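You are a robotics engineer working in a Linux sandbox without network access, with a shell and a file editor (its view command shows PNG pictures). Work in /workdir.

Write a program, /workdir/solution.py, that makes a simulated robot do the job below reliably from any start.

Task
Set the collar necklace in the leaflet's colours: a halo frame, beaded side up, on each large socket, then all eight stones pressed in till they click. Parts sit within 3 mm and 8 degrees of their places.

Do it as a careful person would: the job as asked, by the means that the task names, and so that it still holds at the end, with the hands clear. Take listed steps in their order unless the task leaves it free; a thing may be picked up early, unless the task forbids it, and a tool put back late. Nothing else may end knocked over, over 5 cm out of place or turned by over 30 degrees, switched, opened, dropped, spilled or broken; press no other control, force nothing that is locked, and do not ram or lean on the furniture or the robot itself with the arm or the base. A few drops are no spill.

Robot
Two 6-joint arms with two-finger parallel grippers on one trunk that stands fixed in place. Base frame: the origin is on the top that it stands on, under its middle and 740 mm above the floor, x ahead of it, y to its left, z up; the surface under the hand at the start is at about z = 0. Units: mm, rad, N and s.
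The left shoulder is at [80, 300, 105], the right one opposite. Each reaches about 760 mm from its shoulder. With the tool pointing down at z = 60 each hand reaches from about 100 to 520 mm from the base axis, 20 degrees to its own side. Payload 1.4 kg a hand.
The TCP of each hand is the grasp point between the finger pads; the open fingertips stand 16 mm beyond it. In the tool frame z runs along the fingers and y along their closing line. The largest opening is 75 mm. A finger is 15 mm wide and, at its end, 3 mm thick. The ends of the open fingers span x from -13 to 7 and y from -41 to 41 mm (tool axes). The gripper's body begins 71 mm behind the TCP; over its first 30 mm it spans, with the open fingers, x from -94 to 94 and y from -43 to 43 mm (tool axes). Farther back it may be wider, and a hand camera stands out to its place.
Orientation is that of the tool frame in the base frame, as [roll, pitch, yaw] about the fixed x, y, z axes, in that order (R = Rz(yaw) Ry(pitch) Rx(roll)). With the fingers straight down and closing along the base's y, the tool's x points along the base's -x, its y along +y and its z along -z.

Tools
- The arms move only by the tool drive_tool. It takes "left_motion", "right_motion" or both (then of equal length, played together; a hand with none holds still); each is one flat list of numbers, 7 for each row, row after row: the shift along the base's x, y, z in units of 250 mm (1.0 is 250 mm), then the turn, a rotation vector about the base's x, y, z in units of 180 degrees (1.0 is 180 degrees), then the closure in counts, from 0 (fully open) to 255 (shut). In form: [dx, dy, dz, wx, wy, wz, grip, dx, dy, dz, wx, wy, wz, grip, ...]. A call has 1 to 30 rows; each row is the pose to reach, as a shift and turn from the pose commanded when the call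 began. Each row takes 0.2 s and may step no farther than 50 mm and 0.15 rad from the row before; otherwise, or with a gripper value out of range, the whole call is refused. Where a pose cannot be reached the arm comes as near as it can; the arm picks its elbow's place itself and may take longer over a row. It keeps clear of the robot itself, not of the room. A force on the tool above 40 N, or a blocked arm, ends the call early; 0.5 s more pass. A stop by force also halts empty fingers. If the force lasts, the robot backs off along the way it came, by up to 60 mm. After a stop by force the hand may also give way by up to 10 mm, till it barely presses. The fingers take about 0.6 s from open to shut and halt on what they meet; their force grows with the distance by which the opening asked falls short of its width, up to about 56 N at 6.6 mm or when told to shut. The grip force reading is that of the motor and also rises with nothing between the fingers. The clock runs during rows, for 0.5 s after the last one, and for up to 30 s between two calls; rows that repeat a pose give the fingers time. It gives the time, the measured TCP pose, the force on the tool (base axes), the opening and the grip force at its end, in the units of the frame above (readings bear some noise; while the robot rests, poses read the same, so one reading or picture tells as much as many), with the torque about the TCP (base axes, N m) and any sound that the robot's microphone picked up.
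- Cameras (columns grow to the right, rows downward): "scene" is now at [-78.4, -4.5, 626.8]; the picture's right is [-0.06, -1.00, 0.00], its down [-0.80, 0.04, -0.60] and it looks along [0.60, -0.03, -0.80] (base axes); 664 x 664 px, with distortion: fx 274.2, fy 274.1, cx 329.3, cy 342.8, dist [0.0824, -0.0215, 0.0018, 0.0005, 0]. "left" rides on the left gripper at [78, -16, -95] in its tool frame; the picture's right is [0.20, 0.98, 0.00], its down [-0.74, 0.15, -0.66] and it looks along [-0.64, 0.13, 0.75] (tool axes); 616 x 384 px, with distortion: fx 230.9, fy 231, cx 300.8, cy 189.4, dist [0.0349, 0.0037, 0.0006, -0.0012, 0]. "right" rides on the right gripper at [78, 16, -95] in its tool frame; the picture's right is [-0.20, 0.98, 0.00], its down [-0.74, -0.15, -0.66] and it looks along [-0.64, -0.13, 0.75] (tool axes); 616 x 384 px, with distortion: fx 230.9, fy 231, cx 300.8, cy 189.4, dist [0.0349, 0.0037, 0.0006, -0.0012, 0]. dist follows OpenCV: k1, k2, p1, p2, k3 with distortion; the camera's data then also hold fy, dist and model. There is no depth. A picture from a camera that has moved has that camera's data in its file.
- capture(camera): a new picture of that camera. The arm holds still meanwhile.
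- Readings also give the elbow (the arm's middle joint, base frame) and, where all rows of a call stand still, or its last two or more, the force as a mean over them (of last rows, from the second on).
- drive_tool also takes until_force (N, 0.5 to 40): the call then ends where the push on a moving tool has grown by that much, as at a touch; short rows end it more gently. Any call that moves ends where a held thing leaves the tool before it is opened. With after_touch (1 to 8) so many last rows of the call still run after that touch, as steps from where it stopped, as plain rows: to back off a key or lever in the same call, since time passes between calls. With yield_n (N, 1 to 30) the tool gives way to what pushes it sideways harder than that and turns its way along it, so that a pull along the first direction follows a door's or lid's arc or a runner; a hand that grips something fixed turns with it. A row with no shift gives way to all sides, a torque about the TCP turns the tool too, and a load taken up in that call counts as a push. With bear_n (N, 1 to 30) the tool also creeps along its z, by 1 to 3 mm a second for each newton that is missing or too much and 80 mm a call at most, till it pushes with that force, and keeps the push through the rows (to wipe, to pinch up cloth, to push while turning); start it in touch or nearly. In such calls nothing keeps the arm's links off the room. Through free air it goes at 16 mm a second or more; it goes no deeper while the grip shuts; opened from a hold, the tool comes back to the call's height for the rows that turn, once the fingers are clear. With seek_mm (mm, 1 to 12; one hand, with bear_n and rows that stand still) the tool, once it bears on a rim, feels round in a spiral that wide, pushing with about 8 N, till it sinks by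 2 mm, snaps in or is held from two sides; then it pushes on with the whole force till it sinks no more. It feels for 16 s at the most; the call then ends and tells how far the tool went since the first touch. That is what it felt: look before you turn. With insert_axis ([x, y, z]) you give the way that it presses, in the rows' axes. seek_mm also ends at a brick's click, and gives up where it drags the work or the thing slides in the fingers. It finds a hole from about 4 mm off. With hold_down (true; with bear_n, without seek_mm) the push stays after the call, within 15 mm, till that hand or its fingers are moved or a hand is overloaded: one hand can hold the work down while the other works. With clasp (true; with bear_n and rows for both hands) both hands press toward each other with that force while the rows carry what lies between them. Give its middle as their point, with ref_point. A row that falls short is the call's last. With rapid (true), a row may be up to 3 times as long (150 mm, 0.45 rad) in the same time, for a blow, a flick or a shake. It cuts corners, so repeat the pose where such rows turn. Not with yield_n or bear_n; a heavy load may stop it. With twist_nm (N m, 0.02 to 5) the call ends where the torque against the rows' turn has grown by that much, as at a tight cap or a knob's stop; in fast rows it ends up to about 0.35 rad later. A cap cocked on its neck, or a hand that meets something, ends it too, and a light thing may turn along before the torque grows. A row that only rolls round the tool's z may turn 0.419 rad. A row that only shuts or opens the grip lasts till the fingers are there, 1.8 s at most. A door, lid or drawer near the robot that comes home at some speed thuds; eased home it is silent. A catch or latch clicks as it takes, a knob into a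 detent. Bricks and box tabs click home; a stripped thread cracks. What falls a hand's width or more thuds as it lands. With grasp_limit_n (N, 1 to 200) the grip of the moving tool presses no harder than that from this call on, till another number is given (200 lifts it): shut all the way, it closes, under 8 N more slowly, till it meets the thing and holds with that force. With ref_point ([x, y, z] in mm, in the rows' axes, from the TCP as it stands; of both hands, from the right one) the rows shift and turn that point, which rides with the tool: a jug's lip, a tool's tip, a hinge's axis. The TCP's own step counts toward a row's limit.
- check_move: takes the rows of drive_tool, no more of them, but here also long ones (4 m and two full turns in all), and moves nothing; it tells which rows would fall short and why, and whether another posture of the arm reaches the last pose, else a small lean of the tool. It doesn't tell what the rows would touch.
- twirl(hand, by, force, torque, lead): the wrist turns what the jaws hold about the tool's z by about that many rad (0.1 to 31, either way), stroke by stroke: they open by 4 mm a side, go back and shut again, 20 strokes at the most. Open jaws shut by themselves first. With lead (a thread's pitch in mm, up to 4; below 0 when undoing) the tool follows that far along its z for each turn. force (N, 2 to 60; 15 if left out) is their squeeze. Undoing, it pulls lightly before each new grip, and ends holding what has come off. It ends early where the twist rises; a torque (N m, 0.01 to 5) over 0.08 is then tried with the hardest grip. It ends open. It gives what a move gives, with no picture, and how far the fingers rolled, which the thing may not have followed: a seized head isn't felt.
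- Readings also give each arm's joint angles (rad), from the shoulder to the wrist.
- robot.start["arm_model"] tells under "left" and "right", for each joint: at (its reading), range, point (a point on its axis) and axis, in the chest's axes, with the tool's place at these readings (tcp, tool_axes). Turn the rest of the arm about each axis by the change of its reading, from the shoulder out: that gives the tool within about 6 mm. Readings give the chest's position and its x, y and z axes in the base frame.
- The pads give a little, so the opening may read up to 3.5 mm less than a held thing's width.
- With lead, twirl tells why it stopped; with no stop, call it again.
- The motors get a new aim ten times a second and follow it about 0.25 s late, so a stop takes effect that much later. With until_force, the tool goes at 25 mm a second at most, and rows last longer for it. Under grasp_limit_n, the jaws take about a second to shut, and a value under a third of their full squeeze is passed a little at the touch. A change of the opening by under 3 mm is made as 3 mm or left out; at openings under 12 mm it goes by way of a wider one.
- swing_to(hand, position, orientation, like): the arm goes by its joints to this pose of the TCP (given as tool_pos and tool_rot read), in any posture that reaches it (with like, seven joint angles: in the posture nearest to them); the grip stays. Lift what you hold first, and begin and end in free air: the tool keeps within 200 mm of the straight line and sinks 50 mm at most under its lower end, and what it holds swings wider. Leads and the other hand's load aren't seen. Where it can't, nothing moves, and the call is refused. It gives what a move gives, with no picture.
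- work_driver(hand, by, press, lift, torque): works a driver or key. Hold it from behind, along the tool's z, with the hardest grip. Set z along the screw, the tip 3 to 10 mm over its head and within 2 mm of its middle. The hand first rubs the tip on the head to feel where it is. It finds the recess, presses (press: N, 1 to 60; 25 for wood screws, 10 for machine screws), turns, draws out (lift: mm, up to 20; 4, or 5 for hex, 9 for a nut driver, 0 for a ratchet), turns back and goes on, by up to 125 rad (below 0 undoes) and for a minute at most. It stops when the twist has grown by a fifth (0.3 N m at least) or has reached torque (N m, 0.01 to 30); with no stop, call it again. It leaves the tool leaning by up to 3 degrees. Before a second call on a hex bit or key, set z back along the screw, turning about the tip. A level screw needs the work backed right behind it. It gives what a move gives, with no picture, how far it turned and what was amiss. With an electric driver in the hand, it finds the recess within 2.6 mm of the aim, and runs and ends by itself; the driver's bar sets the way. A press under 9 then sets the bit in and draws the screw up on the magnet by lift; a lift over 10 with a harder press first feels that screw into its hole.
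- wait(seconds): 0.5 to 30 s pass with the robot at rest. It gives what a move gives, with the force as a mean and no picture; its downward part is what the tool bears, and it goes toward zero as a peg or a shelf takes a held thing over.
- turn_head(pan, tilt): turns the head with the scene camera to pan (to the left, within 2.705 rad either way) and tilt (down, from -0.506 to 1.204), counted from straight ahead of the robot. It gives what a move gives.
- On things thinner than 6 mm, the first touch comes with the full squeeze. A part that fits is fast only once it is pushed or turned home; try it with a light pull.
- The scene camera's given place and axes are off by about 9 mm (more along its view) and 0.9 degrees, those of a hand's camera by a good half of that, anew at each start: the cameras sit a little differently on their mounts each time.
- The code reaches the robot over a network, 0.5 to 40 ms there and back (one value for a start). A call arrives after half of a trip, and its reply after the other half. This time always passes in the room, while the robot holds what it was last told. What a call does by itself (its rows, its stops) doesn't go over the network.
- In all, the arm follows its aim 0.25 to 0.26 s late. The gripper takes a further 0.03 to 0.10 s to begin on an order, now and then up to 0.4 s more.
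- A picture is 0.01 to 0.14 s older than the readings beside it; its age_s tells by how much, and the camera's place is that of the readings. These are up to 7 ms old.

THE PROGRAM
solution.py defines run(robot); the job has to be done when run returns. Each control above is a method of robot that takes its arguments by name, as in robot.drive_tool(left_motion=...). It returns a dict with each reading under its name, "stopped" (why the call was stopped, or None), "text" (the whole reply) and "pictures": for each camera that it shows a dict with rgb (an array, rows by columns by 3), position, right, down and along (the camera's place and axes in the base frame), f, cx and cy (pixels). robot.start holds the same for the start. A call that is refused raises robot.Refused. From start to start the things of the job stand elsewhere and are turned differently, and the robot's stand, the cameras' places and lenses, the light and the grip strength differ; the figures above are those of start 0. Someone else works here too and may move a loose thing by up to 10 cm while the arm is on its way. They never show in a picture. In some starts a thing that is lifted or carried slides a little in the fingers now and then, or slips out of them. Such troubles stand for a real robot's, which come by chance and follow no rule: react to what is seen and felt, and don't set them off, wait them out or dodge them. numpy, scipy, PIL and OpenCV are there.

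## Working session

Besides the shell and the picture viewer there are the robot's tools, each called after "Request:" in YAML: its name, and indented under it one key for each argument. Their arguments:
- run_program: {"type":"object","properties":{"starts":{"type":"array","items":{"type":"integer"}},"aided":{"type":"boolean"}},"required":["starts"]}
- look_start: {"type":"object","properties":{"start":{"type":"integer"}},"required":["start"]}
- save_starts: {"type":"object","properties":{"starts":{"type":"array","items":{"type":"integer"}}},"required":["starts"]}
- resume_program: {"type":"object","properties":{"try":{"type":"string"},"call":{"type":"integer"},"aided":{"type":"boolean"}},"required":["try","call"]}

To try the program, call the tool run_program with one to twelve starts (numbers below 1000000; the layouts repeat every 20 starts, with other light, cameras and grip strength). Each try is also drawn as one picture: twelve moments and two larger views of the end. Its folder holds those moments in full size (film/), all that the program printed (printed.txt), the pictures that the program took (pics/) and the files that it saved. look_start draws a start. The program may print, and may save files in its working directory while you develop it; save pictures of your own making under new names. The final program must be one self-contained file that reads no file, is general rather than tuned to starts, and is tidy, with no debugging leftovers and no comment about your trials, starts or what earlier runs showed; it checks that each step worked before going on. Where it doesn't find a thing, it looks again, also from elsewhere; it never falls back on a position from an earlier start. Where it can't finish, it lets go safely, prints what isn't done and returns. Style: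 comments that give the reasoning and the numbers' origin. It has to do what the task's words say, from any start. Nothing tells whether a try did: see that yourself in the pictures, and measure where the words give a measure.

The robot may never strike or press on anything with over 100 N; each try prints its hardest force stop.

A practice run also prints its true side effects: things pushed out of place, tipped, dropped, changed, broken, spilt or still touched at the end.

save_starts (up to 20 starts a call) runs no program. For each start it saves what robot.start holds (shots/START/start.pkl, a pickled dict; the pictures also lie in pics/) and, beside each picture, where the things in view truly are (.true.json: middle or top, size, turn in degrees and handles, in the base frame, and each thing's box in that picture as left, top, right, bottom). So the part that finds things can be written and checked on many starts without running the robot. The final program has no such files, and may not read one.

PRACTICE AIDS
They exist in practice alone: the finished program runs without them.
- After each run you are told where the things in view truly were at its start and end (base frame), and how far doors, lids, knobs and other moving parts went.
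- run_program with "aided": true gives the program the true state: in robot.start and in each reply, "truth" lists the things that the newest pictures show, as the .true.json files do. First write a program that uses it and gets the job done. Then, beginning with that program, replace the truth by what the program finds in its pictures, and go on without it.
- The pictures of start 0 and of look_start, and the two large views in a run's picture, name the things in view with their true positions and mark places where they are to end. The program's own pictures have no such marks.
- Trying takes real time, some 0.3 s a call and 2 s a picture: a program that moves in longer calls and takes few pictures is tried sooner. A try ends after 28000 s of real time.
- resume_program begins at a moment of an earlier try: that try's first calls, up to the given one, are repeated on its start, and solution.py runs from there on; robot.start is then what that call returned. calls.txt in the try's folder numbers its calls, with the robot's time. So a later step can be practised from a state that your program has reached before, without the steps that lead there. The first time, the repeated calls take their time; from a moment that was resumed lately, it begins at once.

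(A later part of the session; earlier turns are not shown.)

```bash
cd /workdir && cat src/10_base.py src/20_model.py
```

```text
import re
from collections import Counter
from copy import copy
from dataclasses import dataclass, replace
from functools import lru_cache, partial
from itertools import product

import cv2
import numpy as np
from scipy.ndimage import gaussian_filter1d
from scipy.optimize import linear_sum_assignment
from scipy.spatial.transform import Rotation

DEG = np.pi / 180
UP = np.array([0.0, 0.0, 1.0])
LEVEL = np.eye(3)[:2]
BALL = np.array([np.divide(v, np.linalg.norm(v)) for v in product((-1, 0, 1), repeat=3) if any(v)])


class Trouble(Exception):
    """A step didn't work; the message says what was seen or felt."""


# ---------------------------------------------------------------- geometry

def unit(v):
    v = np.asarray(v, float)
    return v / np.maximum(np.linalg.norm(v, axis=-1, keepdims=True), 1e-12)


def norm(v):
    return np.linalg.norm(v, axis=-1)


def rot(w):
    return cv2.Rodrigues(np.array(w, float))[0]


def pose(R=np.eye(3), p=(0, 0, 0)):
    T = np.eye(4)
    T[:3, :3], T[:3, 3] = R, p
    return T


def flat_pose(x, y, yaw):
    return pose(rot(yaw * UP), (x, y, 0))


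def apply(T, points):
    return np.asarray(points, float) @ T[:3, :3].T + T[:3, 3]


def shifted(T, by):
    return pose(T[:3, :3], T[:3, 3] + by)


def nudge(T, twist):
    """T shifted by twist[:3] and turned about its own origin by twist[3:]."""
    return pose(rot(twist[3:6]) @ T[:3, :3], T[:3, 3] + twist[:3])


def gap(goal, T):
    """The twist that nudges T to goal."""
    turn = Rotation.from_matrix(goal[:3, :3] @ T[:3, :3].T).as_rotvec()
    return np.r_[goal[:3, 3] - T[:3, 3], turn]


def down(yaw, lean=0.0):
    """Tool axes with the fingers down and the camera looking towards yaw.

    A positive lean tips the hand's body that way too, about the closing line.
    """
    return rot(yaw * UP) @ rot([0, lean, 0]) @ np.diag([-1.0, 1.0, -1.0])


def heading(angle):
    return np.stack([np.cos(angle), np.sin(angle), np.zeros_like(angle)], -1)


def tilt_of(axis):
    return np.arccos(np.clip(axis[2], -1, 1))


# ------------------------------------------------------------------ cameras

class View:
    """A picture with its lens and its camera's pose T."""

    def __init__(self, picture):
        self.rgb = np.asarray(picture["rgb"], np.float32)
        self.focal = np.array([picture["f"], picture.get("fy", picture["f"])])
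        self.centre = np.array([picture["cx"], picture["cy"]])
        self.dist = np.array(picture.get("dist", np.zeros(5)), float)
        u, _, vt = np.linalg.svd(np.c_[picture["right"], picture["down"], picture["along"]])
        self.T = pose(u @ vt, picture["position"])
        self.clear = np.ones(self.rgb.shape[:2], np.uint8)   # 0 where the hand hides the scene
        self.hidden = []                                     # balls round parts that hide edges
        self.placed = False                                  # whether landmarks have borne T out

    @property
    def eye(self):
        return self.T[:3, 3]

    def project(self, points):
        """Pixels of points; those behind the camera or far outside its field land at -1000."""
        c = (np.asarray(points, float) - self.eye) @ self.T[:3, :3]
        x, y = np.moveaxis(c[..., :2] / np.maximum(c[..., 2:], 1e-3), -1, 0)
        r = np.minimum(x * x + y * y, 4.0)
        k1, k2, p1, p2, k3 = self.dist
        g = 1 + r * (k1 + r * (k2 + r * k3))
        uv = np.stack([x * g + 2 * p1 * x * y + p2 * (r + 2 * x * x),
                       y * g + p1 * (r + 2 * y * y) + 2 * p2 * x * y], -1)
        return np.where((c[..., 2:] > 1) & (r[..., None] < 4), uv * self.focal + self.centre, -1e3)

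    def rays(self, uv):
        K = np.array([[self.focal[0], 0, self.centre[0]], [0, self.focal[1], self.centre[1]], [0, 0, 1]])
        n = cv2.undistortPoints(np.array(uv, float).reshape(-1, 1, 2), K, self.dist).reshape(-1, 2)
        return unit(np.c_[n, np.ones(len(n))] @ self.T[:3, :3].T)

    def sample(self, uv, image=None, how=cv2.INTER_LINEAR):
        uv = np.atleast_2d(uv).astype(np.float32)
        grid = uv if uv.ndim == 3 else uv[:, None]
        out = cv2.remap(self.rgb if image is None else image, grid[..., 0], grid[..., 1], how)
        return out if uv.ndim == 3 else out[:, 0]

    def sees(self, points):
        return self.sample(self.project(points), self.clear, cv2.INTER_NEAREST) > 0

    def blank(self, corners):
        """Mark the hull of the corners as not clear."""
        # Straight lines bend in the lens, so the corners are joined by points in between.
        share = np.linspace(0, 1, 9)[:, None, None, None]
        uv = self.project(corners[None] * share + corners[:, None] * (1 - share)).reshape(-1, 2)
        uv = np.round(uv[uv[:, 0] > -999]).astype(np.int32)
        if len(uv):
            cv2.fillConvexPoly(self.clear, cv2.convexHull(uv), 0)

    def plan(self, xs, ys, z):
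        """The plane at height z as seen from above, and where it is in view."""
        uv = self.project(np.stack(np.broadcast_arrays(xs[:, None], ys[None], z), -1))
        return self.sample(uv), self.sample(uv, self.clear, cv2.INTER_NEAREST) > 0

    def edges(self, points, tangents, channel, reach):
        """Look for an edge across each model point, up to reach pixels off.

        The edge is one where the colour channel (weights of R, G, B) falls from the tangent's
        left to its right. Gives the offsets (pixels), how a shift of the point would change
        them (pixels per mm), and the edge's step (0 where there is none).
        """
        uv = self.project(points)
        along = unit(self.project(points + 0.05 * tangents) - uv)
        out = np.c_[-along[:, 1], along[:, 0]]
        steps = np.arange(-reach - 2, reach + 2.01, 0.25)
        lines = uv[:, None] + steps[:, None] * out[:, None]
        colours = self.sample(lines, how=cv2.INTER_CUBIC)
        level = (colours * np.asarray(channel, np.float32).reshape(-1, 1, 3)).sum(2)
        fall = -4 * gaussian_filter1d(level, 2, axis=1, order=1)
        i, j = np.arange(len(uv)), fall[:, 8:-8].argmax(1) + 8
        a, b, c = fall[i, j - 1], fall[i, j], fall[i, j + 1]
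        offset = steps[j] + 0.125 * (a - c) / np.minimum(a - 2 * b + c, -1e-6)
        found = (j > 8) & (j < len(steps) - 9) & (b > 2.5 + 0.04 * colours[i, j].max(1))
        for side in (-8, 8):
            found &= self.sample(lines[i, j + side], self.clear, cv2.INTER_NEAREST) > 0
        slope = np.stack([((self.project(points + 0.05 * e) - uv) * out).sum(1) for e in np.eye(3)], 1)
        return offset * found, np.where(found[:, None], slope / 0.05, 0), b * found


def twist_rows(points, slope, origin):
    """How the edge offsets change with a twist of the model about origin."""
    return np.c_[slope, np.cross(points - origin, slope)]


def robust_step(rows, offsets, information, pull, reach):
    """One step of a fit to edges, under a Gaussian prior whose mean lies at pull.

    Edges are taken as good to half a pixel; false ones are weighed down ever more strictly.
    Gives the step, its information matrix and the offsets that remain.
    """
    step = np.zeros(len(pull))
    for scale in reach * np.array([1.0, 0.6, 0.4, 0.3, 0.25, 0.25]):
        weight = 1 / (1 + ((offsets - rows @ step) / scale) ** 2) ** 2 / max(0.5, scale / 2) ** 2
        total = information + rows.T @ (rows * weight[:, None])
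        step = np.linalg.solve(total, information @ pull + rows.T @ (weight * offsets))
    return step, total, offsets - rows @ step


# ------------------------------------------------------- the kit's measures
# All in mm, measured by fitting these outlines to hand camera pictures. The job is worked in
# the board's frame: the origin on the table under its middle, x away from the robot.

BOARD_HALF = np.array([145.0, 250.0])
BOARD_Z, RIM_Z = 8.0, 12.0
POSTS = np.array([(20, 135), (20, 191), (-36, 191), (20, -135), (20, -191)], float)
POST_R, POST_Z, POST_SEAT = 5.73, 18.0, 15.1   # the white posts that the frames come on
HOLDERS = [(x, y, 6.38, 3.07) for x, y in [(-36, 135), (-92, 135), (-36, -135), (-36, -191), (-92, -135)]]
HOLDERS += [(x, y, 5.05, 2.24) for x, y in [(-92, 191), (-92, -191), (76, -135)]]   # x, y, radius, bore
HOLDER_Z = 14.5
RIM_WIDTH = 6.0
LEAFLET_X, LEAFLET_LEAN = 168.0, 31.5 * DEG     # its lower edge behind the board, and how it leans back

# The collar's frame has its origin in the middle of the neck ring; its sockets lie on two arcs
# towards -x, listed from +y to -y (from left to right for the robot).
COLLAR_ON_BOARD = (30.0, 0.0)
PLATE_Z, SOCKET_Z = 10.3, 14.0
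CLICK_DEPTH = 4.1                              # of a stud's tip under its socket's top, once home
NECK_R, BAND_R = 59.16, 66.74
LARGE_AT, LARGE_ARC, LARGE_LOBE = np.array([-54, -27, 0, 27, 54]) * DEG, 83.0, 16.66
MINI_AT, MINI_ARC, MINI_LOBE, STEM = np.array([-19, 0, 19]) * DEG, 118.0, 10.69, 7.28
SOCKETS = np.r_[-LARGE_ARC * heading(LARGE_AT), -MINI_ARC * heading(MINI_AT)] + SOCKET_Z * UP

RED, BLUE, WARM = np.array([1.0, 0, 0]), np.array([0, 0, 1.0]), np.array([0.7, 0.3, 0])

# A finger's outline as its camera sees it: tool x, distance outward from the pad, tool z. It runs
# down the far edge, over the tip and up the outside; the ends lead on into the gripper's body.
FINGER = np.array([[-50.86, 2.31, -35.0], [-6.38, -0.45, 14.39], [4.95, 0.47, 16.96],
                   [6.19, 2.72, 16.37], [6.31, 7.58, -11.45], [6.35, 22.81, -48.0]])
TIP = np.array([-0.5, 0.0, 16.9])              # the middle between the fingers' ends
# The gripper's body and the wrist, as tool x, half width and z. The fingers' roots and the camera's
# radius were measured by leaning the hand till it met the table; the rest is the robot's data.
BODY = np.array([(x, y, z) for x, half, z in ((-100, 43, -57), (-80, 43, -60), (-60, 43, -65), (-40, 43, -71),
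                                              (-10, 43, -71), (20, 43, -71), (20, 43, -101), (-94, 43, -101),
                                              (50, 15, -95), (-50, 45, -170), (45, 45, -170))
                 for y in np.linspace(-half, half, 7)])
CAMERA_R = 16.0


def placed(R, where, point=TIP):
    """The pose with axes R that has its point at where."""
    return pose(R, np.asarray(where, float) - R @ point)


def arc(centre, radius, first, last, z, count, inward=False):
    """Points and tangents of a level arc; its inside is the bright side unless inward."""
    a = np.linspace(first, last, count)
    points = np.r_[centre[:2], z] - radius * heading(a)
    return points, heading(a + (np.pi / 2 if inward else -np.pi / 2))


def joined(pieces):
    return [np.concatenate(column) for column in zip(*pieces)]


def collar_outline():
    middle = np.zeros(2)
    pieces = [arc(middle, NECK_R, -148 * DEG, 148 * DEG, PLATE_Z, 100, inward=True)]
    for s in (1, -1):
        pieces.append(arc(middle, BAND_R, s * 74 * DEG, s * 148 * DEG, PLATE_Z, 28))
        for k, first, last, count in ((2, -5, 165, 22), (1, 20, 85, 8), (0, 37, 58, 3)):
            pieces.append(arc(SOCKETS[2 + s * k], LARGE_LOBE, s * first * DEG, s * last * DEG, PLATE_Z, count))
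    for socket, a in zip(SOCKETS[5:], MINI_AT):
        pieces.append(arc(socket, MINI_LOBE, a - 120 * DEG, a + 120 * DEG, PLATE_Z, 20))
        for s in (1, -1):
            stem = -np.outer([101, 104, 107], heading(a)) + s * STEM * heading(a + np.pi / 2) + PLATE_Z * UP
            pieces.append((stem, np.tile(-s * heading(a), (3, 1))))
    return joined(pieces)


def board_marks():
    """The fixed white rings and posts, with the colour channel that shows each best."""
    pieces = []
    for x, y, radius, bore in HOLDERS:
        pieces.append((*arc((x, y), radius, 0, 330 * DEG, HOLDER_Z, 12), np.tile(RED, (12, 1))))
        pieces.append((*arc((x, y), bore, 0, 315 * DEG, HOLDER_Z, 8, inward=True), np.tile(RED, (8, 1))))
    for post in POSTS:
        pieces.append((*arc(post, POST_R, 0, 330 * DEG, POST_Z, 12), np.tile(BLUE, (12, 1))))
    return joined(pieces)


def board_sides(eye):
    """The rim's top edges that stand against the table as seen from eye."""
    pieces = [(np.zeros((0, 3)),) * 3]
    for k in range(4):
        out, along = heading(k * np.pi / 2), heading((k - 1) * np.pi / 2)
        middle = out * BOARD_HALF[k % 2] + RIM_Z * UP
        if (middle - eye) @ out > 0:
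            points = middle + np.outer(np.linspace(-0.96, 0.96, 30) * BOARD_HALF[1 - k % 2], along)
            pieces.append((points, np.tile(along, (30, 1)), np.tile(WARM, (30, 1))))
    return joined(pieces)


COLLAR_EDGE, BOARD_MARKS = collar_outline(), board_marks()


def on_collar(xy, margin=0.0):
    """Whether points of the collar's frame lie over its plate, widened by margin."""
    x, y = np.moveaxis(np.asarray(xy)[..., :2], -1, 0)
    r, a = np.hypot(x, y), np.abs(np.arctan2(y, -x))
    inside = (r > NECK_R - margin) & (r < np.where(a < 62 * DEG, 92, BAND_R) + margin) & (a < 152 * DEG)
    for k, socket in enumerate(SOCKETS):
        inside |= np.hypot(x - socket[0], y - socket[1]) < (LARGE_LOBE if k < 5 else MINI_LOBE) + margin
    for b in MINI_AT:
        inside |= (np.abs(y * np.cos(b) - x * np.sin(b)) < STEM + margin) & (x < 0) & (r > 90) & (r < MINI_ARC)
    return inside


def finger_points(outline, side, opening):
    return (outline + [0, opening / 2, 0]) * [1, side, 1]


def finger_edges(opening, eye):
    """Points and tangents of both fingers' outlines in the tool's frame."""
    pieces = []
    for side in (1, -1):
        corners = finger_points(FINGER, side, opening)
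        for k, count in enumerate((30, 3, 2, 14, 24)):
            # The pad's far edge is an outline only while the camera sees that pad.
            if k < 2 and opening / 2 - side * eye[1] < 2:
                continue
            a, b = corners[k:k + 2]
            margin = 0.08 if count > 3 else 0.3
            pieces.append((a + np.outer(np.linspace(margin, 1 - margin, count), b - a),
                           np.tile(side * unit(b - a), (count, 1))))
    return joined(pieces)


def hide_hand(view, opening):
    """Blank the gripper in a view that is posed in the tool's frame."""
    view.blank(np.array([[x, y, z] for x in (14, 20) for y in (-52, 52) for z in (-68, -100)]))
    pad = np.array([[-27, 0, -10], [6, 0, -11]])
    root = np.array([[-75, 0, -62], [10, 0, -62], [11, 26, -56], [6, 26, -80], [-60, 26, -62]])
    for side in (1, -1):
        view.blank(finger_points(np.r_[FINGER[1:5], pad], side, opening))
        view.blank(finger_points(np.r_[FINGER[[0, 4, 5]], pad, root], side, opening))
    view.clear = cv2.erode(view.clear, np.ones((3, 3), np.uint8))


def fit_mount(view, opening, nominal):
    """The camera's true pose in the tool's frame, from the fingers that it sees."""
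    information = np.diag(1 / np.array([6, 6, 6, 0.4 * DEG, 0.4 * DEG, 0.4 * DEG]) ** 2)
    view.T = nominal
    for reach in (22, 14, 8, 4, 2, 1.5):
        points, tangents = finger_edges(opening, view.eye)
        offset, slope, step = view.edges(points, tangents, (0.3, 0.2, 0.5), reach)
        rows = -twist_rows(points, slope, view.eye)[step > 0]
        view.T = nudge(view.T, robust_step(rows, offset[step > 0], information, gap(nominal, view.T), reach)[0])
    return view.T
```

```bash
cd /workdir && cat src/30_arm.py
```

```text
# ---------------------------------------------------------------- the arms

JOINTS = [0, 1, 3, 4, 5, 6]          # the third of the seven readings is no joint
# Half widths of the joints' friction: a joint stays put till its order is that far ahead.
FRICTION = np.array([0.22, 0.85, 0.25, 0.2, 0.4, 0.3]) * DEG
STIFFNESS = np.array([80, 80, 80, 40, 10, 10]) * 1000.0    # N mm per rad, from pushes on the table
PLAY = 0.17 * DEG                    # half the play between a motor and its link

# What the readings don't tell about an arm, learnt from every picture of the board.
OFFSET, BASE, SLACK, SAG, WRIST, STRAY = (slice(0, 6), slice(6, 12), slice(12, 18), slice(18, 21),
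                                          slice(21, 27), slice(27, 33))
DOUBT = np.r_[np.array([3, 2, 2, 2, 2, 2]) * DEG, 12, 12, 2, [0.5 * DEG] * 3, [0.08 * DEG] * 6, [0.3 * DEG] * 3,
              0.7, 0.7, 1.5, [0.3 * DEG] * 3, [0.06 * DEG] * 6]


class Arm:
    """One arm. Its poses are those of the true tool in the board's frame."""

    def __init__(self, robot, side, board):
        self.robot, self.side = robot, side
        start = robot.start
        model = start["arm_model"][side]
        chest = pose(np.transpose(start["chest axes"]), start["chest position"])
        self.zero = np.array(model["at"])[JOINTS]
        self.limits = np.array(model["range"])[JOINTS]
        self.axes = unit(np.array(model["axis"])[JOINTS] @ chest[:3, :3].T)
        self.pivots = apply(chest, np.array(model["point"])[JOINTS])
        self.home = chest @ pose(Rotation.from_matrix(np.transpose(model["tool_axes"])).as_matrix(), model["tcp"])
        self.forget(board)
        self.slack = np.zeros(6)
        self.q, self.grip, self.clicks = self.zero, 0, 0
        self.read(start)
        self.order = self.q.copy()       # the motors' aim, counted from the middle of their friction

        view = View(start["pictures"][side])
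        self.mount = np.linalg.inv(self.chain(self.q)[0]) @ view.T
        self.body = np.r_[BODY, self.mount[:3, 3] + CAMERA_R * BALL]
        self.mount = fit_mount(view, self.opening, self.mount)

    # -- where it is

    def forget(self, board):
        """Begin to learn afresh, with the board at that pose in the base frame."""
        self.to_board = np.linalg.inv(board)
        self.foot = apply(self.to_board, self.pivots[0]) * [1, 1, 0]
        self.state, self.spread = np.zeros(len(DOUBT)), np.diag(DOUBT ** 2)
        self.state[SLACK.start] = -PLAY

    def chain(self, q):
        """The tool's pose in the base frame by the arm model, its Jacobian and the joints' places."""
        T, axes, pivots = np.eye(4), [], []
        for axis, pivot, angle in zip(self.axes, self.pivots, q - self.zero):
            axes.append(T[:3, :3] @ axis)
            pivots.append(apply(T, pivot))
            turn = rot(axis * angle)
            T = T @ pose(turn, pivot - turn @ pivot)
        T, axes, pivots = T @ self.home, np.array(axes), np.array(pivots)
        return T, np.r_[np.cross(axes, T[:3, 3] - pivots).T, axes.T], pivots

    def true(self, q, slack=None):
        """The tool's true pose at readings q, and its derivatives by the state and by q."""
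        x, slack = self.state, self.slack if slack is None else slack
        T, _, pivots = self.chain(q)
        # The hand's weight bends the three pitch joints by its lever about each.
        hand = (T[:3, 3] + pivots[5]) / 2
        lever = np.cross(hand - pivots[1:4], -UP) @ rot((q[0] - self.zero[0]) * UP) @ self.axes[1] / 300
        T, J, _ = self.chain(q + x[OFFSET] + x[STRAY] + x[SLACK] * slack + np.r_[0, x[SAG] * lever, 0, 0])
        stand = nudge(pose(p=self.foot), x[BASE]) @ pose(p=-self.foot) @ self.to_board
        T, J = stand @ T @ nudge(np.eye(4), x[WRIST]), np.kron(np.eye(2), stand[:3, :3]) @ J
        swing = np.eye(6)
        swing[:3, 3:] = np.cross(np.eye(3), T[:3, 3] - self.foot).T
        return T, np.c_[J, swing, J * slack, J[:, 1:4] * lever, np.kron(np.eye(2), T[:3, :3]), J], J

    @property
    def tool(self):
        return self.true(self.q)[0]

    @property
    def straining(self):
        """Whether the arm pushes on something: by more than friction explains in its force, or in its lag."""
        return (self.reply[self.side + "_contact_force"][2] > 13
                or (np.abs(self.order - self.q) - FRICTION).max() > 0.8 * DEG)

    @property
    def empty(self):
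        """Whether shut fingers hold nothing; the smallest part keeps them 7 mm apart."""
        return self.opening < 4.5

    def listen(self, reply):
        self.clicks += any(word in str(reply.get("heard")) for word in ("snap", "click"))
        return reply

    def read(self, reply):
        """Take in a reply's readings. The pose is read more finely than the joints, so use both."""
        self.reply = self.listen(reply)
        self.opening = reply[self.side + "_grip_width"]
        q = np.array(reply[self.side + "_joint angles"])[JOINTS]
        T, J, _ = self.chain(q)
        told = pose(Rotation.from_euler("xyz", reply[self.side + "_tool_rot"]).as_matrix(),
                    reply[self.side + "_tool_pos"])
        weight = 1 / np.array([0.2, 0.2, 0.2, 0.001, 0.001, 0.001])
        A = J * weight[:, None]
        q = q + np.linalg.solve(A.T @ A + np.eye(6) / 0.001 ** 2, A.T @ (gap(told, T) * weight))
        moved, self.q = q - self.q, q
        self.slack = np.clip(self.slack + moved / PLAY, -1, 1)
        # The stray part of a joint's error is drawn anew as the joint moves.
        keep = np.ones(len(DOUBT))
        keep[STRAY] = 0.9 * np.exp(-np.abs(moved) / (2 * DEG))
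        self.state *= keep
        self.spread = self.spread * np.outer(keep, keep) + np.diag((1 - keep ** 2) * DOUBT ** 2)

    def doubt(self):
        """Covariance of the tool's pose."""
        H = self.true(self.q)[1]
        return H @ self.spread @ H.T

    @property
    def untaught(self):
        return np.trace(self.doubt()[:3, :3]) > 6 ** 2

    def learn(self, seen, covariance):
        """Kalman update by a picture: the tool's pose and covariance after the fit to its edges."""
        before = self.state.copy()
        for _ in range(3):
            T, H, _ = self.true(self.q)
            prior = H @ self.spread @ H.T
            gain = self.spread @ H.T @ np.linalg.inv(prior)
            self.state = before + gain @ (gap(seen, T) + H @ (self.state - before))
        self.spread = self.spread - gain @ (prior - covariance) @ gain.T
        self.spread = (self.spread + self.spread.T) / 2

    def solve(self, goal, seed=None):
        """Joint readings that put the tool at goal, or None where they lie out of range."""
        if seed is None:
            # Start from the elbow-up posture, turned towards the goal and rolled to its yaw.
            aim = np.linalg.inv(self.to_board) @ goal
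            to_wrist = apply(aim, (-44, 0, -165)) - self.pivots[0]
            bearing = np.arctan2(to_wrist[1], to_wrist[0])
            yaw = np.arctan2(-aim[0, 1], aim[1, 1])
            seed = np.r_[bearing, 0.55, 1.2, 1.4, np.pi / 2, (bearing - yaw + np.pi) % (2 * np.pi) - np.pi]
        q = np.array(seed, float)
        for _ in range(25):
            T, _, J = self.true(q, np.clip(self.slack + (q - self.q) / PLAY, -1, 1))
            step = np.linalg.lstsq(J, gap(goal, T), rcond=None)[0]
            q += step * min(1, 0.5 / max(np.abs(step).max(), 1e-9))
            if np.abs(step).max() < 3e-4:
                return q if self.room(q) > 0 else None
        return None

    def room(self, q):
        """The least way from q to a joint's limit, less what friction takes."""
        return (np.minimum(q - self.limits[:, 0], self.limits[:, 1] - q) - FRICTION - 0.7 * DEG).min()

    def clearance(self, q):
        """How far the hand truly keeps from the axes of its own foot and upper arm, which are some 40 mm thick.

        The robot's own guard goes by the readings, and these may be 25 mm off.
        """
        T, _, (_, shoulder, elbow, *_) = self.chain(q + self.state[OFFSET])
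        axis = np.r_[np.linspace(shoulder * [1, 1, 0], shoulder, 6), np.linspace(shoulder, elbow, 14)]
        return norm(apply(T, self.body)[:, None] - axis).min()

    def hide(self, view, links=5, radius=68):
        """Blank the first so many links in a view. They are up to 100 mm thick, and their place is less sure."""
        T, _, pivots = self.chain(self.q + self.state[OFFSET])
        joints = np.r_[[self.foot], apply(self.to_board, np.r_[pivots[1:5], [T[:3, 3]]])]
        for ends in list(zip(joints, joints[1:]))[:links]:
            view.blank(np.concatenate([end + radius * BALL for end in ends]))

    def capture(self):
        view = View(self.listen(self.robot.capture(camera=self.side))["pictures"][self.side])
        view.T = self.mount
        hide_hand(view, self.opening)
        view.T = self.tool @ self.mount
        return view

    # -- moving

    def rows(self, orders):
        """Joint orders as the robot takes them."""
        origin, rows = self.chain(self.order)[0], []
        for order in orders:
            twist = gap(self.chain(order)[0], origin)
            rows += [*map(float, twist[:3] / 250), *map(float, twist[3:] / np.pi), self.grip]
        return {self.side + "_motion": rows}

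    def held_back(self, path):
        """Ask the robot at which rows of a joint path, counted from 1, it would keep the arm off itself."""
        text = self.robot.check_move(**self.rows(path)).get(f"{self.side} hand would fall short", "")
        return [int(row) for row in re.findall(r"\d+", text.split("(")[0])]

    def send(self, orders, opening=None, **options):
        """Send rows given as joint orders; gives the reply."""
        if opening is not None:
            self.grip = int(round(255 * (1 - opening / 75)))
        steps = [self.order]
        for order in orders:
            # A row may span 50 mm and 0.15 rad; a longer one is cut up.
            stride = gap(self.chain(order)[0], self.chain(steps[-1])[0])
            count = int(max(norm(stride[:3]) / 42, norm(stride[3:]) / 0.13)) + 1
            steps += list(np.linspace(steps[-1], order, count + 1)[1:])
        for first in range(1, len(steps), 30):
            batch = steps[first:first + 30]
            self.read(self.robot.drive_tool(**self.rows(batch), **options))
            self.order = batch[-1]
            if self.reply["stopped"]:
                break
        return self.reply

    def follow(self, path, opening=None):
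        """Take the joints along path, each order ahead of its joint by the friction."""
        path, first = np.array(path), self.q
        steps = np.diff(np.r_[[first], path], axis=0)
        moving = np.abs(path - first).max(0) > 0.03 * DEG
        way = np.sign(steps) * moving
        for i in range(1, len(way)):
            way[i] = np.where(np.abs(steps[i]) > 1e-5, way[i], way[i - 1])
        orders = list(path + way * FRICTION)
        stopped = self.send(orders + orders[-1:], opening)["stopped"]
        event('follow',side=self.side,first=first,goal=path[-1],q=self.q,way=way[-1],last=self.slack,free=True,n=len(path))  #dbg
        # Near itself, the robot holds an arm back without saying so.
        short = norm(gap(self.chain(path[-1])[0], self.chain(self.q)[0])[:3])
        self.settle(first, way[-1], not stopped and short < 15)
        if stopped or short >= 15:
            raise Trouble(f"the {self.side} hand ends {short:.0f} mm short of its goal; {stopped or 'it was held back'}")

    def settle(self, first, way, whole):
        """After a move through free air, tell from the readings where the orders stand.

        A joint that moved trails its order by about the friction, so no error can pile up, whatever
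        a stop has done to the order. Joints land some 0.2 degrees at random, so a short move's
        lesson is taken only in part.
        """
        moved = np.abs(self.q - first)
        lead = np.clip(self.order - self.q, -FRICTION, FRICTION)
        lead = np.where((moved > 0.12 * DEG) & (way != 0), way * FRICTION, lead) * whole
        trust = np.where(moved > 2 * DEG, 0.75, 0.45) if whole else 1.0
        self.order += trust * (self.q + lead - self.order)

    def line(self, first, last, pace):
        """Joint path that takes the fingertips straight from first to last, softly at both ends."""
        here, goal = self.true(first)[0], self.true(last)[0]
        start, end = apply(here, TIP), apply(goal, TIP)
        length = max(norm(end - start) / pace, norm(gap(goal, here)[3:]) / 0.08, np.abs(last - first).max() / 0.09)
        count = int(np.ceil(length)) + (length > 1)
        path = []
        for share in np.arange(1, count) / count:
            share = 0.6 * share + 0.4 * share * share * (3 - 2 * share)
            # The joints' even way gives the turn, so the wrist never rolls through its limit.
            even = first + share * (last - first)
            T, tip = self.true(even)[0], start + share * (end - start)
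            q = self.solve(placed(T[:3, :3], tip), even)
            if q is None:
                # Round the arm's own foot: keep to the joints' way, but at the line's height.
                q = self.solve(placed(T[:3, :3], np.r_[apply(T, TIP)[:2], tip[2]]), even)
            path.append(even if q is None else q)
        return path + [last]

    def route(self, goals, pace):
        """Joint path through the poses in straight lines, at pace mm a row; None if out of reach."""
        path = [self.q]
        for goal in goals:
            near = norm(gap(goal, self.true(path[-1])[0])[3:]) < 0.3
            end = self.solve(goal, path[-1] if near else None)
            if end is None:
                return None
            path += self.line(path[-1], end, pace)
        return path[1:]

    def move(self, goal, pace=12.0):
        path = self.route([goal], pace)
        if path is None:
            raise Trouble(f"the {self.side} hand can't reach where it should go")
        self.follow(path)

    def levers(self, point):
        """How a point of the tool moves with each joint (mm per rad, a column for each)."""
        T, _, J = self.true(self.q)
        return J[:3] + np.cross(J[3:].T, apply(T, point) - T[:3, 3]).T

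    def trim(self, point, miss):
        """Shift a point of the tool by a few mm at most.

        Every joint that moves sticks and slips by some 0.3 degrees, so only base, shoulder and
        wrist pitch are used, and only those that have something to do. The steps add up on the
        orders till a stuck joint breaks loose. Near the arm's foot shoulder and wrist move the
        point much the same way; there the elbow stands in for the shoulder.
        """
        levers, step = self.levers(point), np.zeros(6)
        joints = [0, 1, 3] if abs(np.linalg.det(unit(levers.T[[0, 1, 3]]))) > 0.45 else [0, 2, 3]
        step[joints] = np.linalg.solve(levers[:, joints], miss)
        step *= 0.8 * (np.abs(step) * norm(levers.T) > [0.25, 0.4, 0.25, 0.25, 0, 0])
        way = np.sign(step)
        order = self.order + step + way * np.maximum(0.5 * FRICTION - (self.order - self.q) * way, 0)
        self.send([np.clip(order, self.q - FRICTION - 1.5 * DEG, self.q + FRICTION + 1.5 * DEG)] * 2)

    def lower(self, point, depth):
        """Let the tool sink by the shoulder alone. What stops it is pushed by some 0.7 N for each mm left."""
        order, end = self.order.copy(), self.q[1] + FRICTION[1] - depth / self.levers(point)[2, 1]
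        orders = [np.r_[order[0], shoulder, order[2:]] for shoulder in np.linspace(order[1], end, 5)[1:]]
        self.send(orders + orders[-1:])

    def press(self, point, forces):
        """Push straight down at a point of the tool, harder by steps, till something clicks; then ease off."""
        rest, give, clicks = self.q, -self.levers(point)[2] / STIFFNESS, self.clicks
        for force in forces:
            order = rest + force * give + [0, FRICTION[1], 0, 0, 0, 0]
            stopped = self.send([(self.order + order) / 2, order, order])["stopped"]
            note('press',force,self.reply.get('heard'),apply(self.tool,point),self.reply[self.side+'_contact_force'],stopped)  #dbg
            if stopped or self.clicks > clicks:
                break
        self.relax()

    def shove(self, goal):
        """Move to a pose near by against a drag. The joints give, so what they lack is added up on their orders."""
        first, last = self.q, self.solve(goal, self.q)
        for share in np.minimum(np.arange(1, 45) / 15, 1) if last is not None else ():
            lack = first + share * (last - first) - self.q
            stopped = self.send([self.order + np.clip(0.6 * lack, -DEG, DEG)] * 2)["stopped"]
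            note('shove',gap(goal,self.tool)[:3],(self.order-self.q)/DEG,self.reply[self.side+'_contact_force'])  #dbg
            if stopped or norm(gap(goal, self.tool)[:3]) < 1.5:
                break
        self.relax()

    def relax(self):
        """Stop pushing on whatever the tool has met."""
        self.send([(self.order + self.q) / 2, self.q, self.q])

    def set_fingers(self, opening):
        self.send([self.order] * 4, opening, grasp_limit_n=200)

    def release(self, opening):
        """Ease the squeeze before the fingers open, or the pads may flick the part away."""
        self.send([self.order] * 4, grasp_limit_n=3)
        note('eased',self.opening,self.reply[self.side+'_gripper_force'])  #dbg
        self.send([self.order] * 5, opening)

    def close(self):
        """Shut the fingers slowly till they touch, so as not to knock the part askew, and then hard."""
        self.send([self.order] * 8, 0, grasp_limit_n=6)
        note('soft',self.opening)  #dbg
        self.send([self.order] * 4, 0, grasp_limit_n=200)
```

```bash
cd /workdir && cat src/80_hands.py
```

```text
# ----------------------------------------------------------- picking and placing

# Leaning by -50 degrees the hand meets the table with its camera, by +37 with its fingers' roots.
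LEANS = np.array([-48, -44, -38, -30, -20, -10, 0, 10, 20, 26, 31, 35]) * DEG
FINE_YAWS = np.arange(-180, 180, 5) * DEG
CLEARANCE = 9.0            # by which the fingers open wider than a part
SLIDE = 14.0               # by which the board may be pushed back; the leaflet stands 23 mm behind it
RAKE = 50.0                # by which a part that can't be gripped is pushed along
# Where room is short the hand stands aside, as far as its 12 mm pads allow, or opens less: cost, shift, clearance.
STANCES = sorted((cost + more, aside, clearance) for cost, aside in ((0, 0), (1, -2.7), (1.5, 2.3), (2.5, -5))
                 for more, clearance in ((0, CLEARANCE), (1.5, 5.0)))


@dataclass
class Grip:
    arm: Arm
    R: np.ndarray          # the tool's axes
    point: np.ndarray      # where in the tool's frame the part's middle is to be
    opening: float


def span(part):
    """The opening that clears a part."""
    return 2 * part.shape.radius + CLEARANCE


def pitch_of(axis, yaw):
    """How far an axis leans towards yaw."""
    return np.arctan2(axis @ heading(yaw), axis[2])


def wrapped(angle):
    return (angle + np.pi) % (2 * np.pi) - np.pi


def tilt_cost(tilt):
    """The cost of letting go of a stone at that tilt, by the turns that it will still need.

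    From its centre of mass: under 12 degrees it stands up, under 65 it comes to rest on stud and
    rim, under 97 on its rim, and beyond that on its dome.
    """
    return np.interp(abs(wrapped(tilt)) / DEG, (0, 8, 14, 35, 55, 88, 97, 110), (0, 1, 4, 4, 5.5, 7, 10, 20))


def righted(R, axis):
    """R turned the shortest way till axis, given in its frame, points up."""
    turn = np.cross(R @ axis, UP)
    return rot(unit(turn) * tilt_of(R @ axis)) @ R


class Hands(Stock):
    """Taking parts up and setting them down."""

    def arm_cost(self, arm, T):
        """The cost of working at a pose, for the arm and for its camera."""
        yaw = np.arctan2(-T[0, 1], T[1, 1])
        return self.blindness(T[:3, 3], yaw) + self.strain(arm, T) + self.strain(arm, raised(T, CARRY_Z)) / 10

    def work_cost(self, ground, arm, T, opening):
        """The cost of a pose at which the fingers open to let go."""
        cost = ground.crowding(arm, T, opening - CLEARANCE, opening)
        return cost if np.isinf(cost) else cost + self.arm_cost(arm, T)

    def grip_at(self, ground, part, arm, R):
        """The cost and the best grip on a part's rim with the tool's axes R."""
        # The tips reach 1.4 mm past the middle of a rim that is in line with them, and so stay clear
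        # of a frame under the stone; a rim that lies across them needs twice that. They are longer
        # on the camera's side, so the part is taken a little towards it.
        bite = 2.0 if part.shape is FRAME else 1.4 + 1.4 * abs(part.axis @ R[:, 0])
        width, least, best = 2 * part.shape.radius, np.inf, None
        for cost, aside, clearance in STANCES:
            if cost >= least:
                break
            point = TIP + [1.7 + aside, 0, 0.2 * aside - bite]
            fingers = apply(placed(R, part.middle, point), finger_cloud(width, width + clearance))
            lift = max((ground.support(fingers) - fingers[:, 2]).max() + 0.2, 0)
            if lift < bite:
                grip = Grip(arm, R, point - lift * R[2], width + clearance)
                cost += 1.5 * lift + ground.crowding(arm, placed(R, part.middle, grip.point), width, grip.opening)
                if cost < least:
                    least, best = cost, grip
        return least + (self.arm_cost(arm, placed(R, part.middle, best.point)) if best else 0), best

    def plan_grip(self, part, extra):
        """The cost and the best grip on a part, given extra(arm, yaw, lean) as the cost of what is to follow."""
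        ground, options = self.ground(without=part), []
        for yaw, lean in product(FINE_YAWS, LEANS):
            R = down(yaw, lean)
            # The pads turn a part square to them only if it is nearly so; else it can just be moved.
            askew = abs(np.arcsin(part.axis @ R[:, 1]))
            for arm in self.arms:
                cost = min((askew / (9 * DEG)) ** 2, 6 + 3 * askew) + abs(lean) / (20 * DEG) + extra(arm, yaw, lean)
                options.append((cost + 0.3 * (arm not in self.out), (arm, placed(R, part.middle), span(part))))
        cost, option = self.cheapest(options, lambda arm, T, _: self.grip_at(ground, part, arm, T[:3, :3])[0])
        grip = option and self.grip_at(ground, part, option[0], option[1][:3, :3])[1]
        note('grip',part,cost,option and (option[0].side,round(np.arctan2(-grip.R[0,1],grip.R[1,1])/DEG),round(np.arcsin(grip.R[2,0])/DEG),round(float(grip.point[0]),1),round(float(16.9-grip.point[2]),1),round(grip.opening-2*part.shape.radius)))  #dbg
        return cost, grip

    def plan_seat(self, arm, held, k):
        """The cost and the tool's axes with which arm best sets a held part on socket k."""
        ground, goal = self.ground(), self.seated(k, held.shape, held.colour).centre
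        options = [(0.0, (arm, placed(righted(down(yaw), held.axis), goal, held.centre), span(held))) for yaw in YAWS]
        cost, option = self.cheapest(options, partial(self.work_cost, ground))
        return cost, option and option[1][:3, :3]

    def steer(self, arm, point, target, tolerance, look=None):
        """Bring a point of the tool to target(), and check by the camera (by look, if given).

        The tolerance is along the camera's heading, along the closing line and in height. Each
        trim lands about 0.7 mm at random, so it takes some tries, and the later ones may be less good.
        """
        seen, blocked, far, short = False, 0, 0, 0.0
        for tries in range(28):
            T = arm.tool
            miss, side = target() + short * UP - apply(T, point), unit(T[:3, 1] * [1, 1, 0])
            off = norm(np.array([np.cross(side, UP), side, UP]) @ miss / tolerance)
            if off < 1.2 + max(tries - 8, 0) / 7:
                if seen:
                    note('steer',tries,miss)  #dbg
                    return
                (look or self.look)(arm)
                seen = True
                continue
            seen, far = False, far + (norm(miss) > 5)
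            if far > 4:
                break
            if norm(miss) > 5:
                arm.move(shifted(T, miss), pace=6)
            else:
                arm.trim(point, miss)
            sunk = (apply(T, point) - apply(arm.tool, point))[2]
            blocked += miss[2] < -0.4 and sunk < -0.3 * miss[2] and arm.straining
            if blocked == 2:
                # The hand stands on something. A little short of the aim will do, more won't.
                arm.relax()
                blocked, short = 0, (apply(arm.tool, point) - target())[2] + 0.3
                note('blocked',short,arm.reply[arm.side+'_contact_force'])  #dbg
                if short > 2.3:
                    raise Trouble(f"the {arm.side} hand meets something {short:.1f} mm over its aim")
        raise Trouble(f"the {arm.side} hand stays {norm(miss):.1f} mm off its aim")

    def sight(self, arm, part, doubt=1.0):
        """Find a part again in a new picture, where errors of the hand's place cancel."""
        patch = Patch(self.look(arm), part.middle)
        found = fit_part(part, [patch], patch.shifts(doubt * np.array([1, 1, 0.35])), rounds=8)
        note('sight',found.centre-part.centre,found.score,part.score)  #dbg
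        if found.score < 0.05 or norm(found.centre - part.centre) > 2.5 * doubt:
            self.loose.remove(part)
            raise Trouble(f"the {part} isn't where it was")
        part.centre = found.centre

    def gauge(self, arm):
        """Measure the held part's place between the fingers, which centre it but may let it slide."""
        if arm.empty:
            raise Trouble(f"the {self.held} isn't between the fingers")
        view = copy(self.look(arm))
        view.T = arm.mount
        patch = Patch(view, self.held.middle)
        found = fit_part(self.held, [patch], patch.shifts((1.5, 0.3, 0.5)), rounds=9)
        free = fit_part(found, [patch], patch.shifts((1, 0.5, 0.5)), [(0, 0.2, 0)])  #dbg
        note('gauge',found.centre,found.centre-self.held.centre,found.score,'w',arm.opening,'free',free.centre-found.centre,np.cross(found.axis,free.axis)/DEG,free.score)  #dbg
        self.held = found

    def pick(self, part, grip):
        arm = grip.arm
        self.tag = 'pick'  #dbg
        over = part.top + 5 - apply(placed(grip.R, part.middle, grip.point), finger_cloud(0, 0))[:, 2].min()
        self.travel(arm, placed(grip.R, part.middle + (over + 3) * UP, grip.point), grip.opening)
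        self.sight(arm, part, 2.0)
        self.steer(arm, grip.point, lambda: part.middle + over * UP, (1.5, 1.2, 3))
        arm.move(placed(grip.R, part.middle + 2.5 * UP, grip.point), pace=5)
        self.sight(arm, part)
        # A stone on its stud tips if one finger reaches it much before the other.
        self.steer(arm, grip.point, lambda: part.middle, (1.5, 0.8 if part.shape is FRAME else 0.45, 0.5),
                   lambda arm: self.sight(arm, part))
        held = part.moved(np.linalg.inv(arm.tool))
        arm.close()
        self.loose.remove(part)
        axis = unit(held.axis * [1, abs(held.axis[1]) > np.sin(20 * DEG), 1])
        self.held = replace(held, axis=axis, centre=held.middle * [1, 0, 1] + axis * part.shape.rim / 2)
        self.gauge(arm)
        self.lift(arm, 6)
        self.gauge(arm)

    def let_go(self, arm):
        """Take the push off, open the fingers and draw them up. Gives the part as it was left."""
        arm.send([arm.q + np.clip(arm.order - arm.q, -FRICTION / 2, FRICTION / 2)] * 2)
        part, self.held = self.held.moved(arm.tool), None
        arm.release(span(part))
        self.lift(arm, 5)
        return part

    def set_down(self, arm, k):
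        """Stand the held part on a free spot of the mat, handy for socket k; as upright as the hand can lean."""
        ground, held = self.ground(), self.held
        self.tag = 'down'  #dbg
        fitter = min(self.arms, key=lambda a: norm(a.foot - self.socket(k)))
        spots = grid_points(range(-120, 111, 10), range(-220, 221, 10)) * [1, 1, 0] + BOARD_Z * UP
        spots = spots[ground.height(spots, int(held.shape.radius) + 12) <= BOARD_Z]
        spots = spots[norm(spots[:, None] - apply(flat_pose(*self.collar), SOCKETS)).min(1) > 45]
        costs = (sum(np.maximum(np.abs(norm(spots - a.foot) - 300) - 50, 0) / 40 for a in (arm, fitter))
                 + norm(spots - self.socket(2)) / 200 + 0.5 * (ground.height(spots, 32) > BOARD_Z))
        needed, hull = -pitch_of(down(0) @ held.axis, 0), held.hull
        options = []
        for cost, spot in sorted(zip(costs, spots), key=lambda pair: pair[0])[:60:5]:
            for lean in {np.clip(needed, min(most, 0), max(most, 0)) for most in LEANS}:
                for yaw in YAWS[::2]:
                    R = down(yaw, lean)
                    options.append((cost + tilt_cost(tilt_of(R @ held.axis)) + abs(lean) / (40 * DEG),
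                                    (arm, placed(R, spot, hull[np.argmin(hull @ R[2])]), span(held))))
        cost, option = self.cheapest(options, partial(self.work_cost, ground))
        if option is None:
            raise Trouble(f"there is no room to set the {held} down")
        R = option[1][:3, :3]
        lowest = hull[np.argmin(hull @ R[2])]
        spot = apply(option[1], lowest)
        note('down',spot,cost,needed/DEG,tilt_of(R@held.axis)/DEG)  #dbg
        self.travel(arm, placed(R, spot + 8 * UP, lowest))
        self.gauge(arm)
        self.steer(arm, lowest, lambda: spot + 2 * UP, (4, 4, 1.2))
        arm.lower(lowest, 5)
        self.look(arm)
        note('touch',apply(arm.tool,lowest)-spot)  #dbg
        self.loose.append(self.let_go(arm))

    def plan_rake(self, part):
        """The cost and the best push that takes a part into the open: arm, first pose, opening, last pose.

        With the far pad of a wide open hand, the hand itself is over the part's goal from the start.
        Shut fingers can also lean sideways, which lets the other arm reach across.
        """
        ground, options = self.ground(without=part), []
        floor, radius = ground.support(part.middle), part.shape.radius
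        margin = max(m for m in range(int(radius)) if ground.height(part.middle, m) <= floor + 1 or m == 0)
        styles = [(66, 0)] + [(0, roll * DEG) for roll in (-26, -13, 0, 13, 26)]
        for yaw, side in product(FINE_YAWS, (1, -1)):
            way = side * heading(yaw + np.pi / 2)
            # The way must be free and not lead towards the robot; its end should be clear of walls and handy.
            goal = part.middle + (RAKE - 5) * way
            if (ground.height(part.middle + np.outer(np.arange(5, RAKE + 6, 5), way), margin).max() > floor + 1
                    or norm(self.pillars - goal).min() < min(norm(self.pillars - part.middle).min(), 170)):
                continue
            handy = abs(min(norm(goal - arm.foot) for arm in self.arms) - 300) / 30
            handy += sum(ground.height(goal, room) > floor + 1 for room in (12, 20)) + 9 * (not ground.open(goal))
            for (opening, roll), lean, aside in product(styles, LEANS[2:-1], (1, -2, -5, -8)):
                # The finger comes down 5 mm behind the part; shut fingers are 6 mm thick.
                tip = part.middle + ((opening / 2 or -3) - radius - 5) * way
                tip[2] = floor + 2.5 + 6 * abs(np.sin(lean)) + 3 * abs(np.sin(roll))
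                first = placed(rot(roll * heading(yaw)) @ down(yaw, lean), tip, TIP + [aside, 0, 0])
                cost = handy + (abs(lean) + abs(roll)) / (20 * DEG) + (aside / 6) ** 2
                options += [(cost, (arm, first, opening, shifted(first, RAKE * way))) for arm in self.arms]

        def room(arm, first, opening, last):
            cost = 0.0
            for T in (first, (first + last) / 2, last):
                cost += ground.crowding(arm, T, opening, opening) / 2 if np.isfinite(cost) else 0
            return cost if np.isinf(cost) else cost + self.arm_cost(arm, first) + self.strain(arm, last) / 2

        return self.cheapest(options, room)

    def rake(self, part, arm, first, opening, last):
        """Push a part along. It may roll, so it has to be looked for afterwards."""
        self.tag = 'rake'  #dbg
        note('rake',arm.side,apply(first,TIP),apply(last,TIP),first[:3,2],opening)  #dbg
        self.travel(arm, raised(first, part.top + 10), opening)
        self.steer(arm, TIP, lambda: apply(raised(first, part.top + 6), TIP), (1.2, 1.2, 3))
        self.steer(arm, TIP, lambda: apply(first, TIP), (1.2, 2, 0.8))
        # Should the part still be here afterwards, then this push has failed.
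        self.failures.append(self.attempt)
        self.loose.remove(part)
        self.last_seen = part.centre + (last - first)[:3, 3]
        arm.move(last, pace=4)
        self.lift(arm, 6)

    def slide_board(self, part):
        """Push the board a little away from the robot, to make room round a part that lies between them."""
        ground, options = self.ground(), []
        for arm, yaw, y in product(self.arms, YAWS, range(-90, 91, 15)):
            T = placed(down(yaw), (0, y, 4))
            fingers = apply(T, finger_cloud(0, 0))
            first = shifted(T, (-BOARD_HALF[0] - 5 - fingers[fingers[:, 2] < RIM_Z + 1, 0].max(), 0, 0))
            # Pushed near its middle, the board hardly turns.
            options.append((abs(y - 0.3 * part.centre[1]) / 30, (arm, first, 0)))
        chosen = self.cheapest(options, partial(self.work_cost, ground))[1]
        if chosen is None:
            raise Trouble("no hand reaches the board's near side")
        arm, first, _ = chosen
        self.tag = 'slide'  #dbg
        self.travel(arm, raised(first, 22), 0)
        self.steer(arm, TIP, lambda: apply(raised(first, 18), TIP), (1.2, 1.2, 3))
        self.steer(arm, TIP, lambda: apply(first, TIP), (1.5, 1.5, 1))
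        # At the 12 N that the board takes, the fingers lag 5 mm behind the readings.
        before, self.lost = self.board, True
        arm.shove(shifted(first, (5 + 5 + SLIDE + self.leaflet - LEAFLET_X, 0, 0)))
        arm.move(raised(first, 22), pace=5)
        self.overview()
        self.leaflet -= (np.linalg.inv(before) @ self.board)[0, 3]
        note('slid',self.leaflet,gap(self.board,before))  #dbg

    def aim(self, arm, k, foot, offset, tolerance):
        """Hold foot just over socket k, where the shoulder's arc will take it down to the socket's middle."""
        arc = arm.levers(foot)[:, 1]
        self.steer(arm, foot, lambda: self.socket(k) + offset + 1.5 * UP + 3 * arc / arc[2] * [1, 1, 0], tolerance)

    def carry(self, arm, k):
        """Take the held part over socket k, after a look at what is there."""
        # The pads give by up to 3.5 mm.
        if not -4.5 < arm.opening - 2 * self.held.shape.radius < 1.0:
            raise Trouble(f"the fingers are {arm.opening:.1f} mm apart, so they don't hold the {self.held} by its rim")
        R = self.plan_seat(arm, self.held, k)[1]
        if R is None:
            raise Trouble(f"the {arm.side} hand has no room at socket {k + 1}")
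        self.tag = 'seat'  #dbg
        if self.held.shape is LARGE:
            # With the hand a little past it, the camera sees the frame clear of the stone.
            past = placed(R, self.socket(k) + 14 * UP - 22 * unit(R[:, 0] * [1, 1, 0]), self.held.foot)
            self.travel(arm, past if np.isfinite(self.work_cost(self.ground(), arm, past, span(self.held)))
                        else placed(R, self.socket(k) + 35 * UP, self.held.foot))
            self.check_frames([self.look(arm)], [k])
        self.travel(arm, placed(R, self.socket(k) + 12 * UP, self.held.foot))
        self.gauge(arm)

    def check_frames(self, views, sockets):
        """Make sure that the frames on these sockets still lie there, as far as the views show them."""
        ground = Ground(self.collar, [])
        for k in sockets:
            place = self.seated(k, FRAME, None).centre
            frame = recognise_frame(views, place, ground)
            if best_views(views, place) and not (frame and norm((frame.centre - place)[:2]) < 3.5):
                self.last_seen = place
                raise Trouble(f"the {self.frames.pop(k)} frame doesn't lie on socket {k + 1}")

    def find_socket(self, arm, k, rim, least):
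        """Let the held part down on socket k, trying to and fro, till its foot is least under the socket's top.

        rim is the foot's height there when it has missed. One camera can't tell a part that has slid
        out of the fingers from one that has slid along them, but a stop above rim does.
        """
        ahead, clicks = unit(-arm.tool[:3, 0] * [1, 1, 0]), arm.clicks
        for offset in (0, 0, 1.2, -1.2, 0, 2.2, -2.2):
            foot = self.held.foot
            self.aim(arm, k, foot, offset * ahead, (0.5, 0.5, 1.0))
            arm.lower(foot, 8.5)
            self.gauge(arm)
            place = apply(arm.tool, self.held.foot) - self.socket(k)
            note('frame down' if self.held.shape is FRAME else 'stud down',k,offset,place)  #dbg
            if arm.clicks > clicks or place[2] < -least and norm(place[:2]) < 2.5:
                return
            sight = self.held.middle - arm.mount[:3, 3]
            self.held.centre -= sight / (arm.tool[:3, :3] @ sight)[2] * np.clip(place[2] - rim - 0.6, 0, 1.5)
            arm.move(placed(arm.tool[:3, :3], self.socket(k) + 4 * UP, self.held.foot), pace=4)
        raise Trouble(f"the {self.held} doesn't find socket {k + 1}")

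    def seat_frame(self, arm, k):
        """Lay the held frame over socket k. Its hole leaves 1.8 mm all round; the plate lies 3.7 mm lower."""
        self.carry(arm, k)
        self.find_socket(arm, k, 0.0, 1.9)
        self.frames[k] = self.let_go(arm).colour
        self.check_frames([self.look(arm)], [k])

    def seat_stone(self, arm, k):
        """Set the held stone's stud into the funnel of socket k and press till it clicks."""
        self.carry(arm, k)
        clicks = arm.clicks
        # A stud's round tip stops 0.7 mm under the socket's top on its rim, and 2.6 mm in its funnel.
        self.find_socket(arm, k, -0.7, 1.6)
        if arm.clicks == clicks:
            arm.press(self.held.foot, (12, 18, 22))
        colour, shape = self.held.colour, self.held.shape
        self.clicked[k] = arm.clicks > clicks
        if self.clicked[k]:
            self.stones[k] = colour
        self.let_go(arm)
        if not self.clicked[k]:
            # Held a little askew or too deep, a stone doesn't go home; let go, it can right itself.
            self.loose.append(Part(shape, colour, self.socket(k) + (shape.foot - 2.8) * UP, UP))
            self.press_home(self.loose[-1], k)

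    def press_home(self, stone, k):
        """Press on the dome of a stone that stands in socket k with the shut fingertips."""
        ground, crown = self.ground(without=stone), stone.centre + stone.shape.dome * UP
        self.tag = 'top'  #dbg
        options = [(abs(lean) / 8 + 0.6 * (arm not in self.out), (arm, placed(down(yaw, lean * DEG), crown), span(stone)))
                   for arm in self.arms for yaw in YAWS for lean in (0, -10, 10)]
        chosen = self.cheapest(options, partial(self.work_cost, ground))[1]
        if chosen is None:
            raise Trouble(f"no hand reaches socket {k + 1}")
        arm, T, opening = chosen
        self.travel(arm, raised(T, crown[2] + 8), opening)
        self.sight(arm, stone)
        if norm((stone.centre - self.socket(k))[:2]) > 2.5:
            raise Trouble(f"the {stone} doesn't stand in socket {k + 1}")
        arm.set_fingers(0)
        clicks = arm.clicks
        self.aim(arm, k, TIP, (crown[2] - SOCKET_Z + 1) * UP, (1.0, 0.7, 1.0))
        arm.lower(TIP, 7)
        note('top down',apply(arm.tool,TIP)-crown)  #dbg
        arm.press(TIP, (12, 18, 24, 30))
        self.clicked[k] = arm.clicks > clicks
        if not self.clicked[k]:
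            raise Trouble(f"the {stone} doesn't click into socket {k + 1}")
        self.loose.remove(stone)
        self.stones[k] = stone.colour
        self.lift(arm, 5)
```

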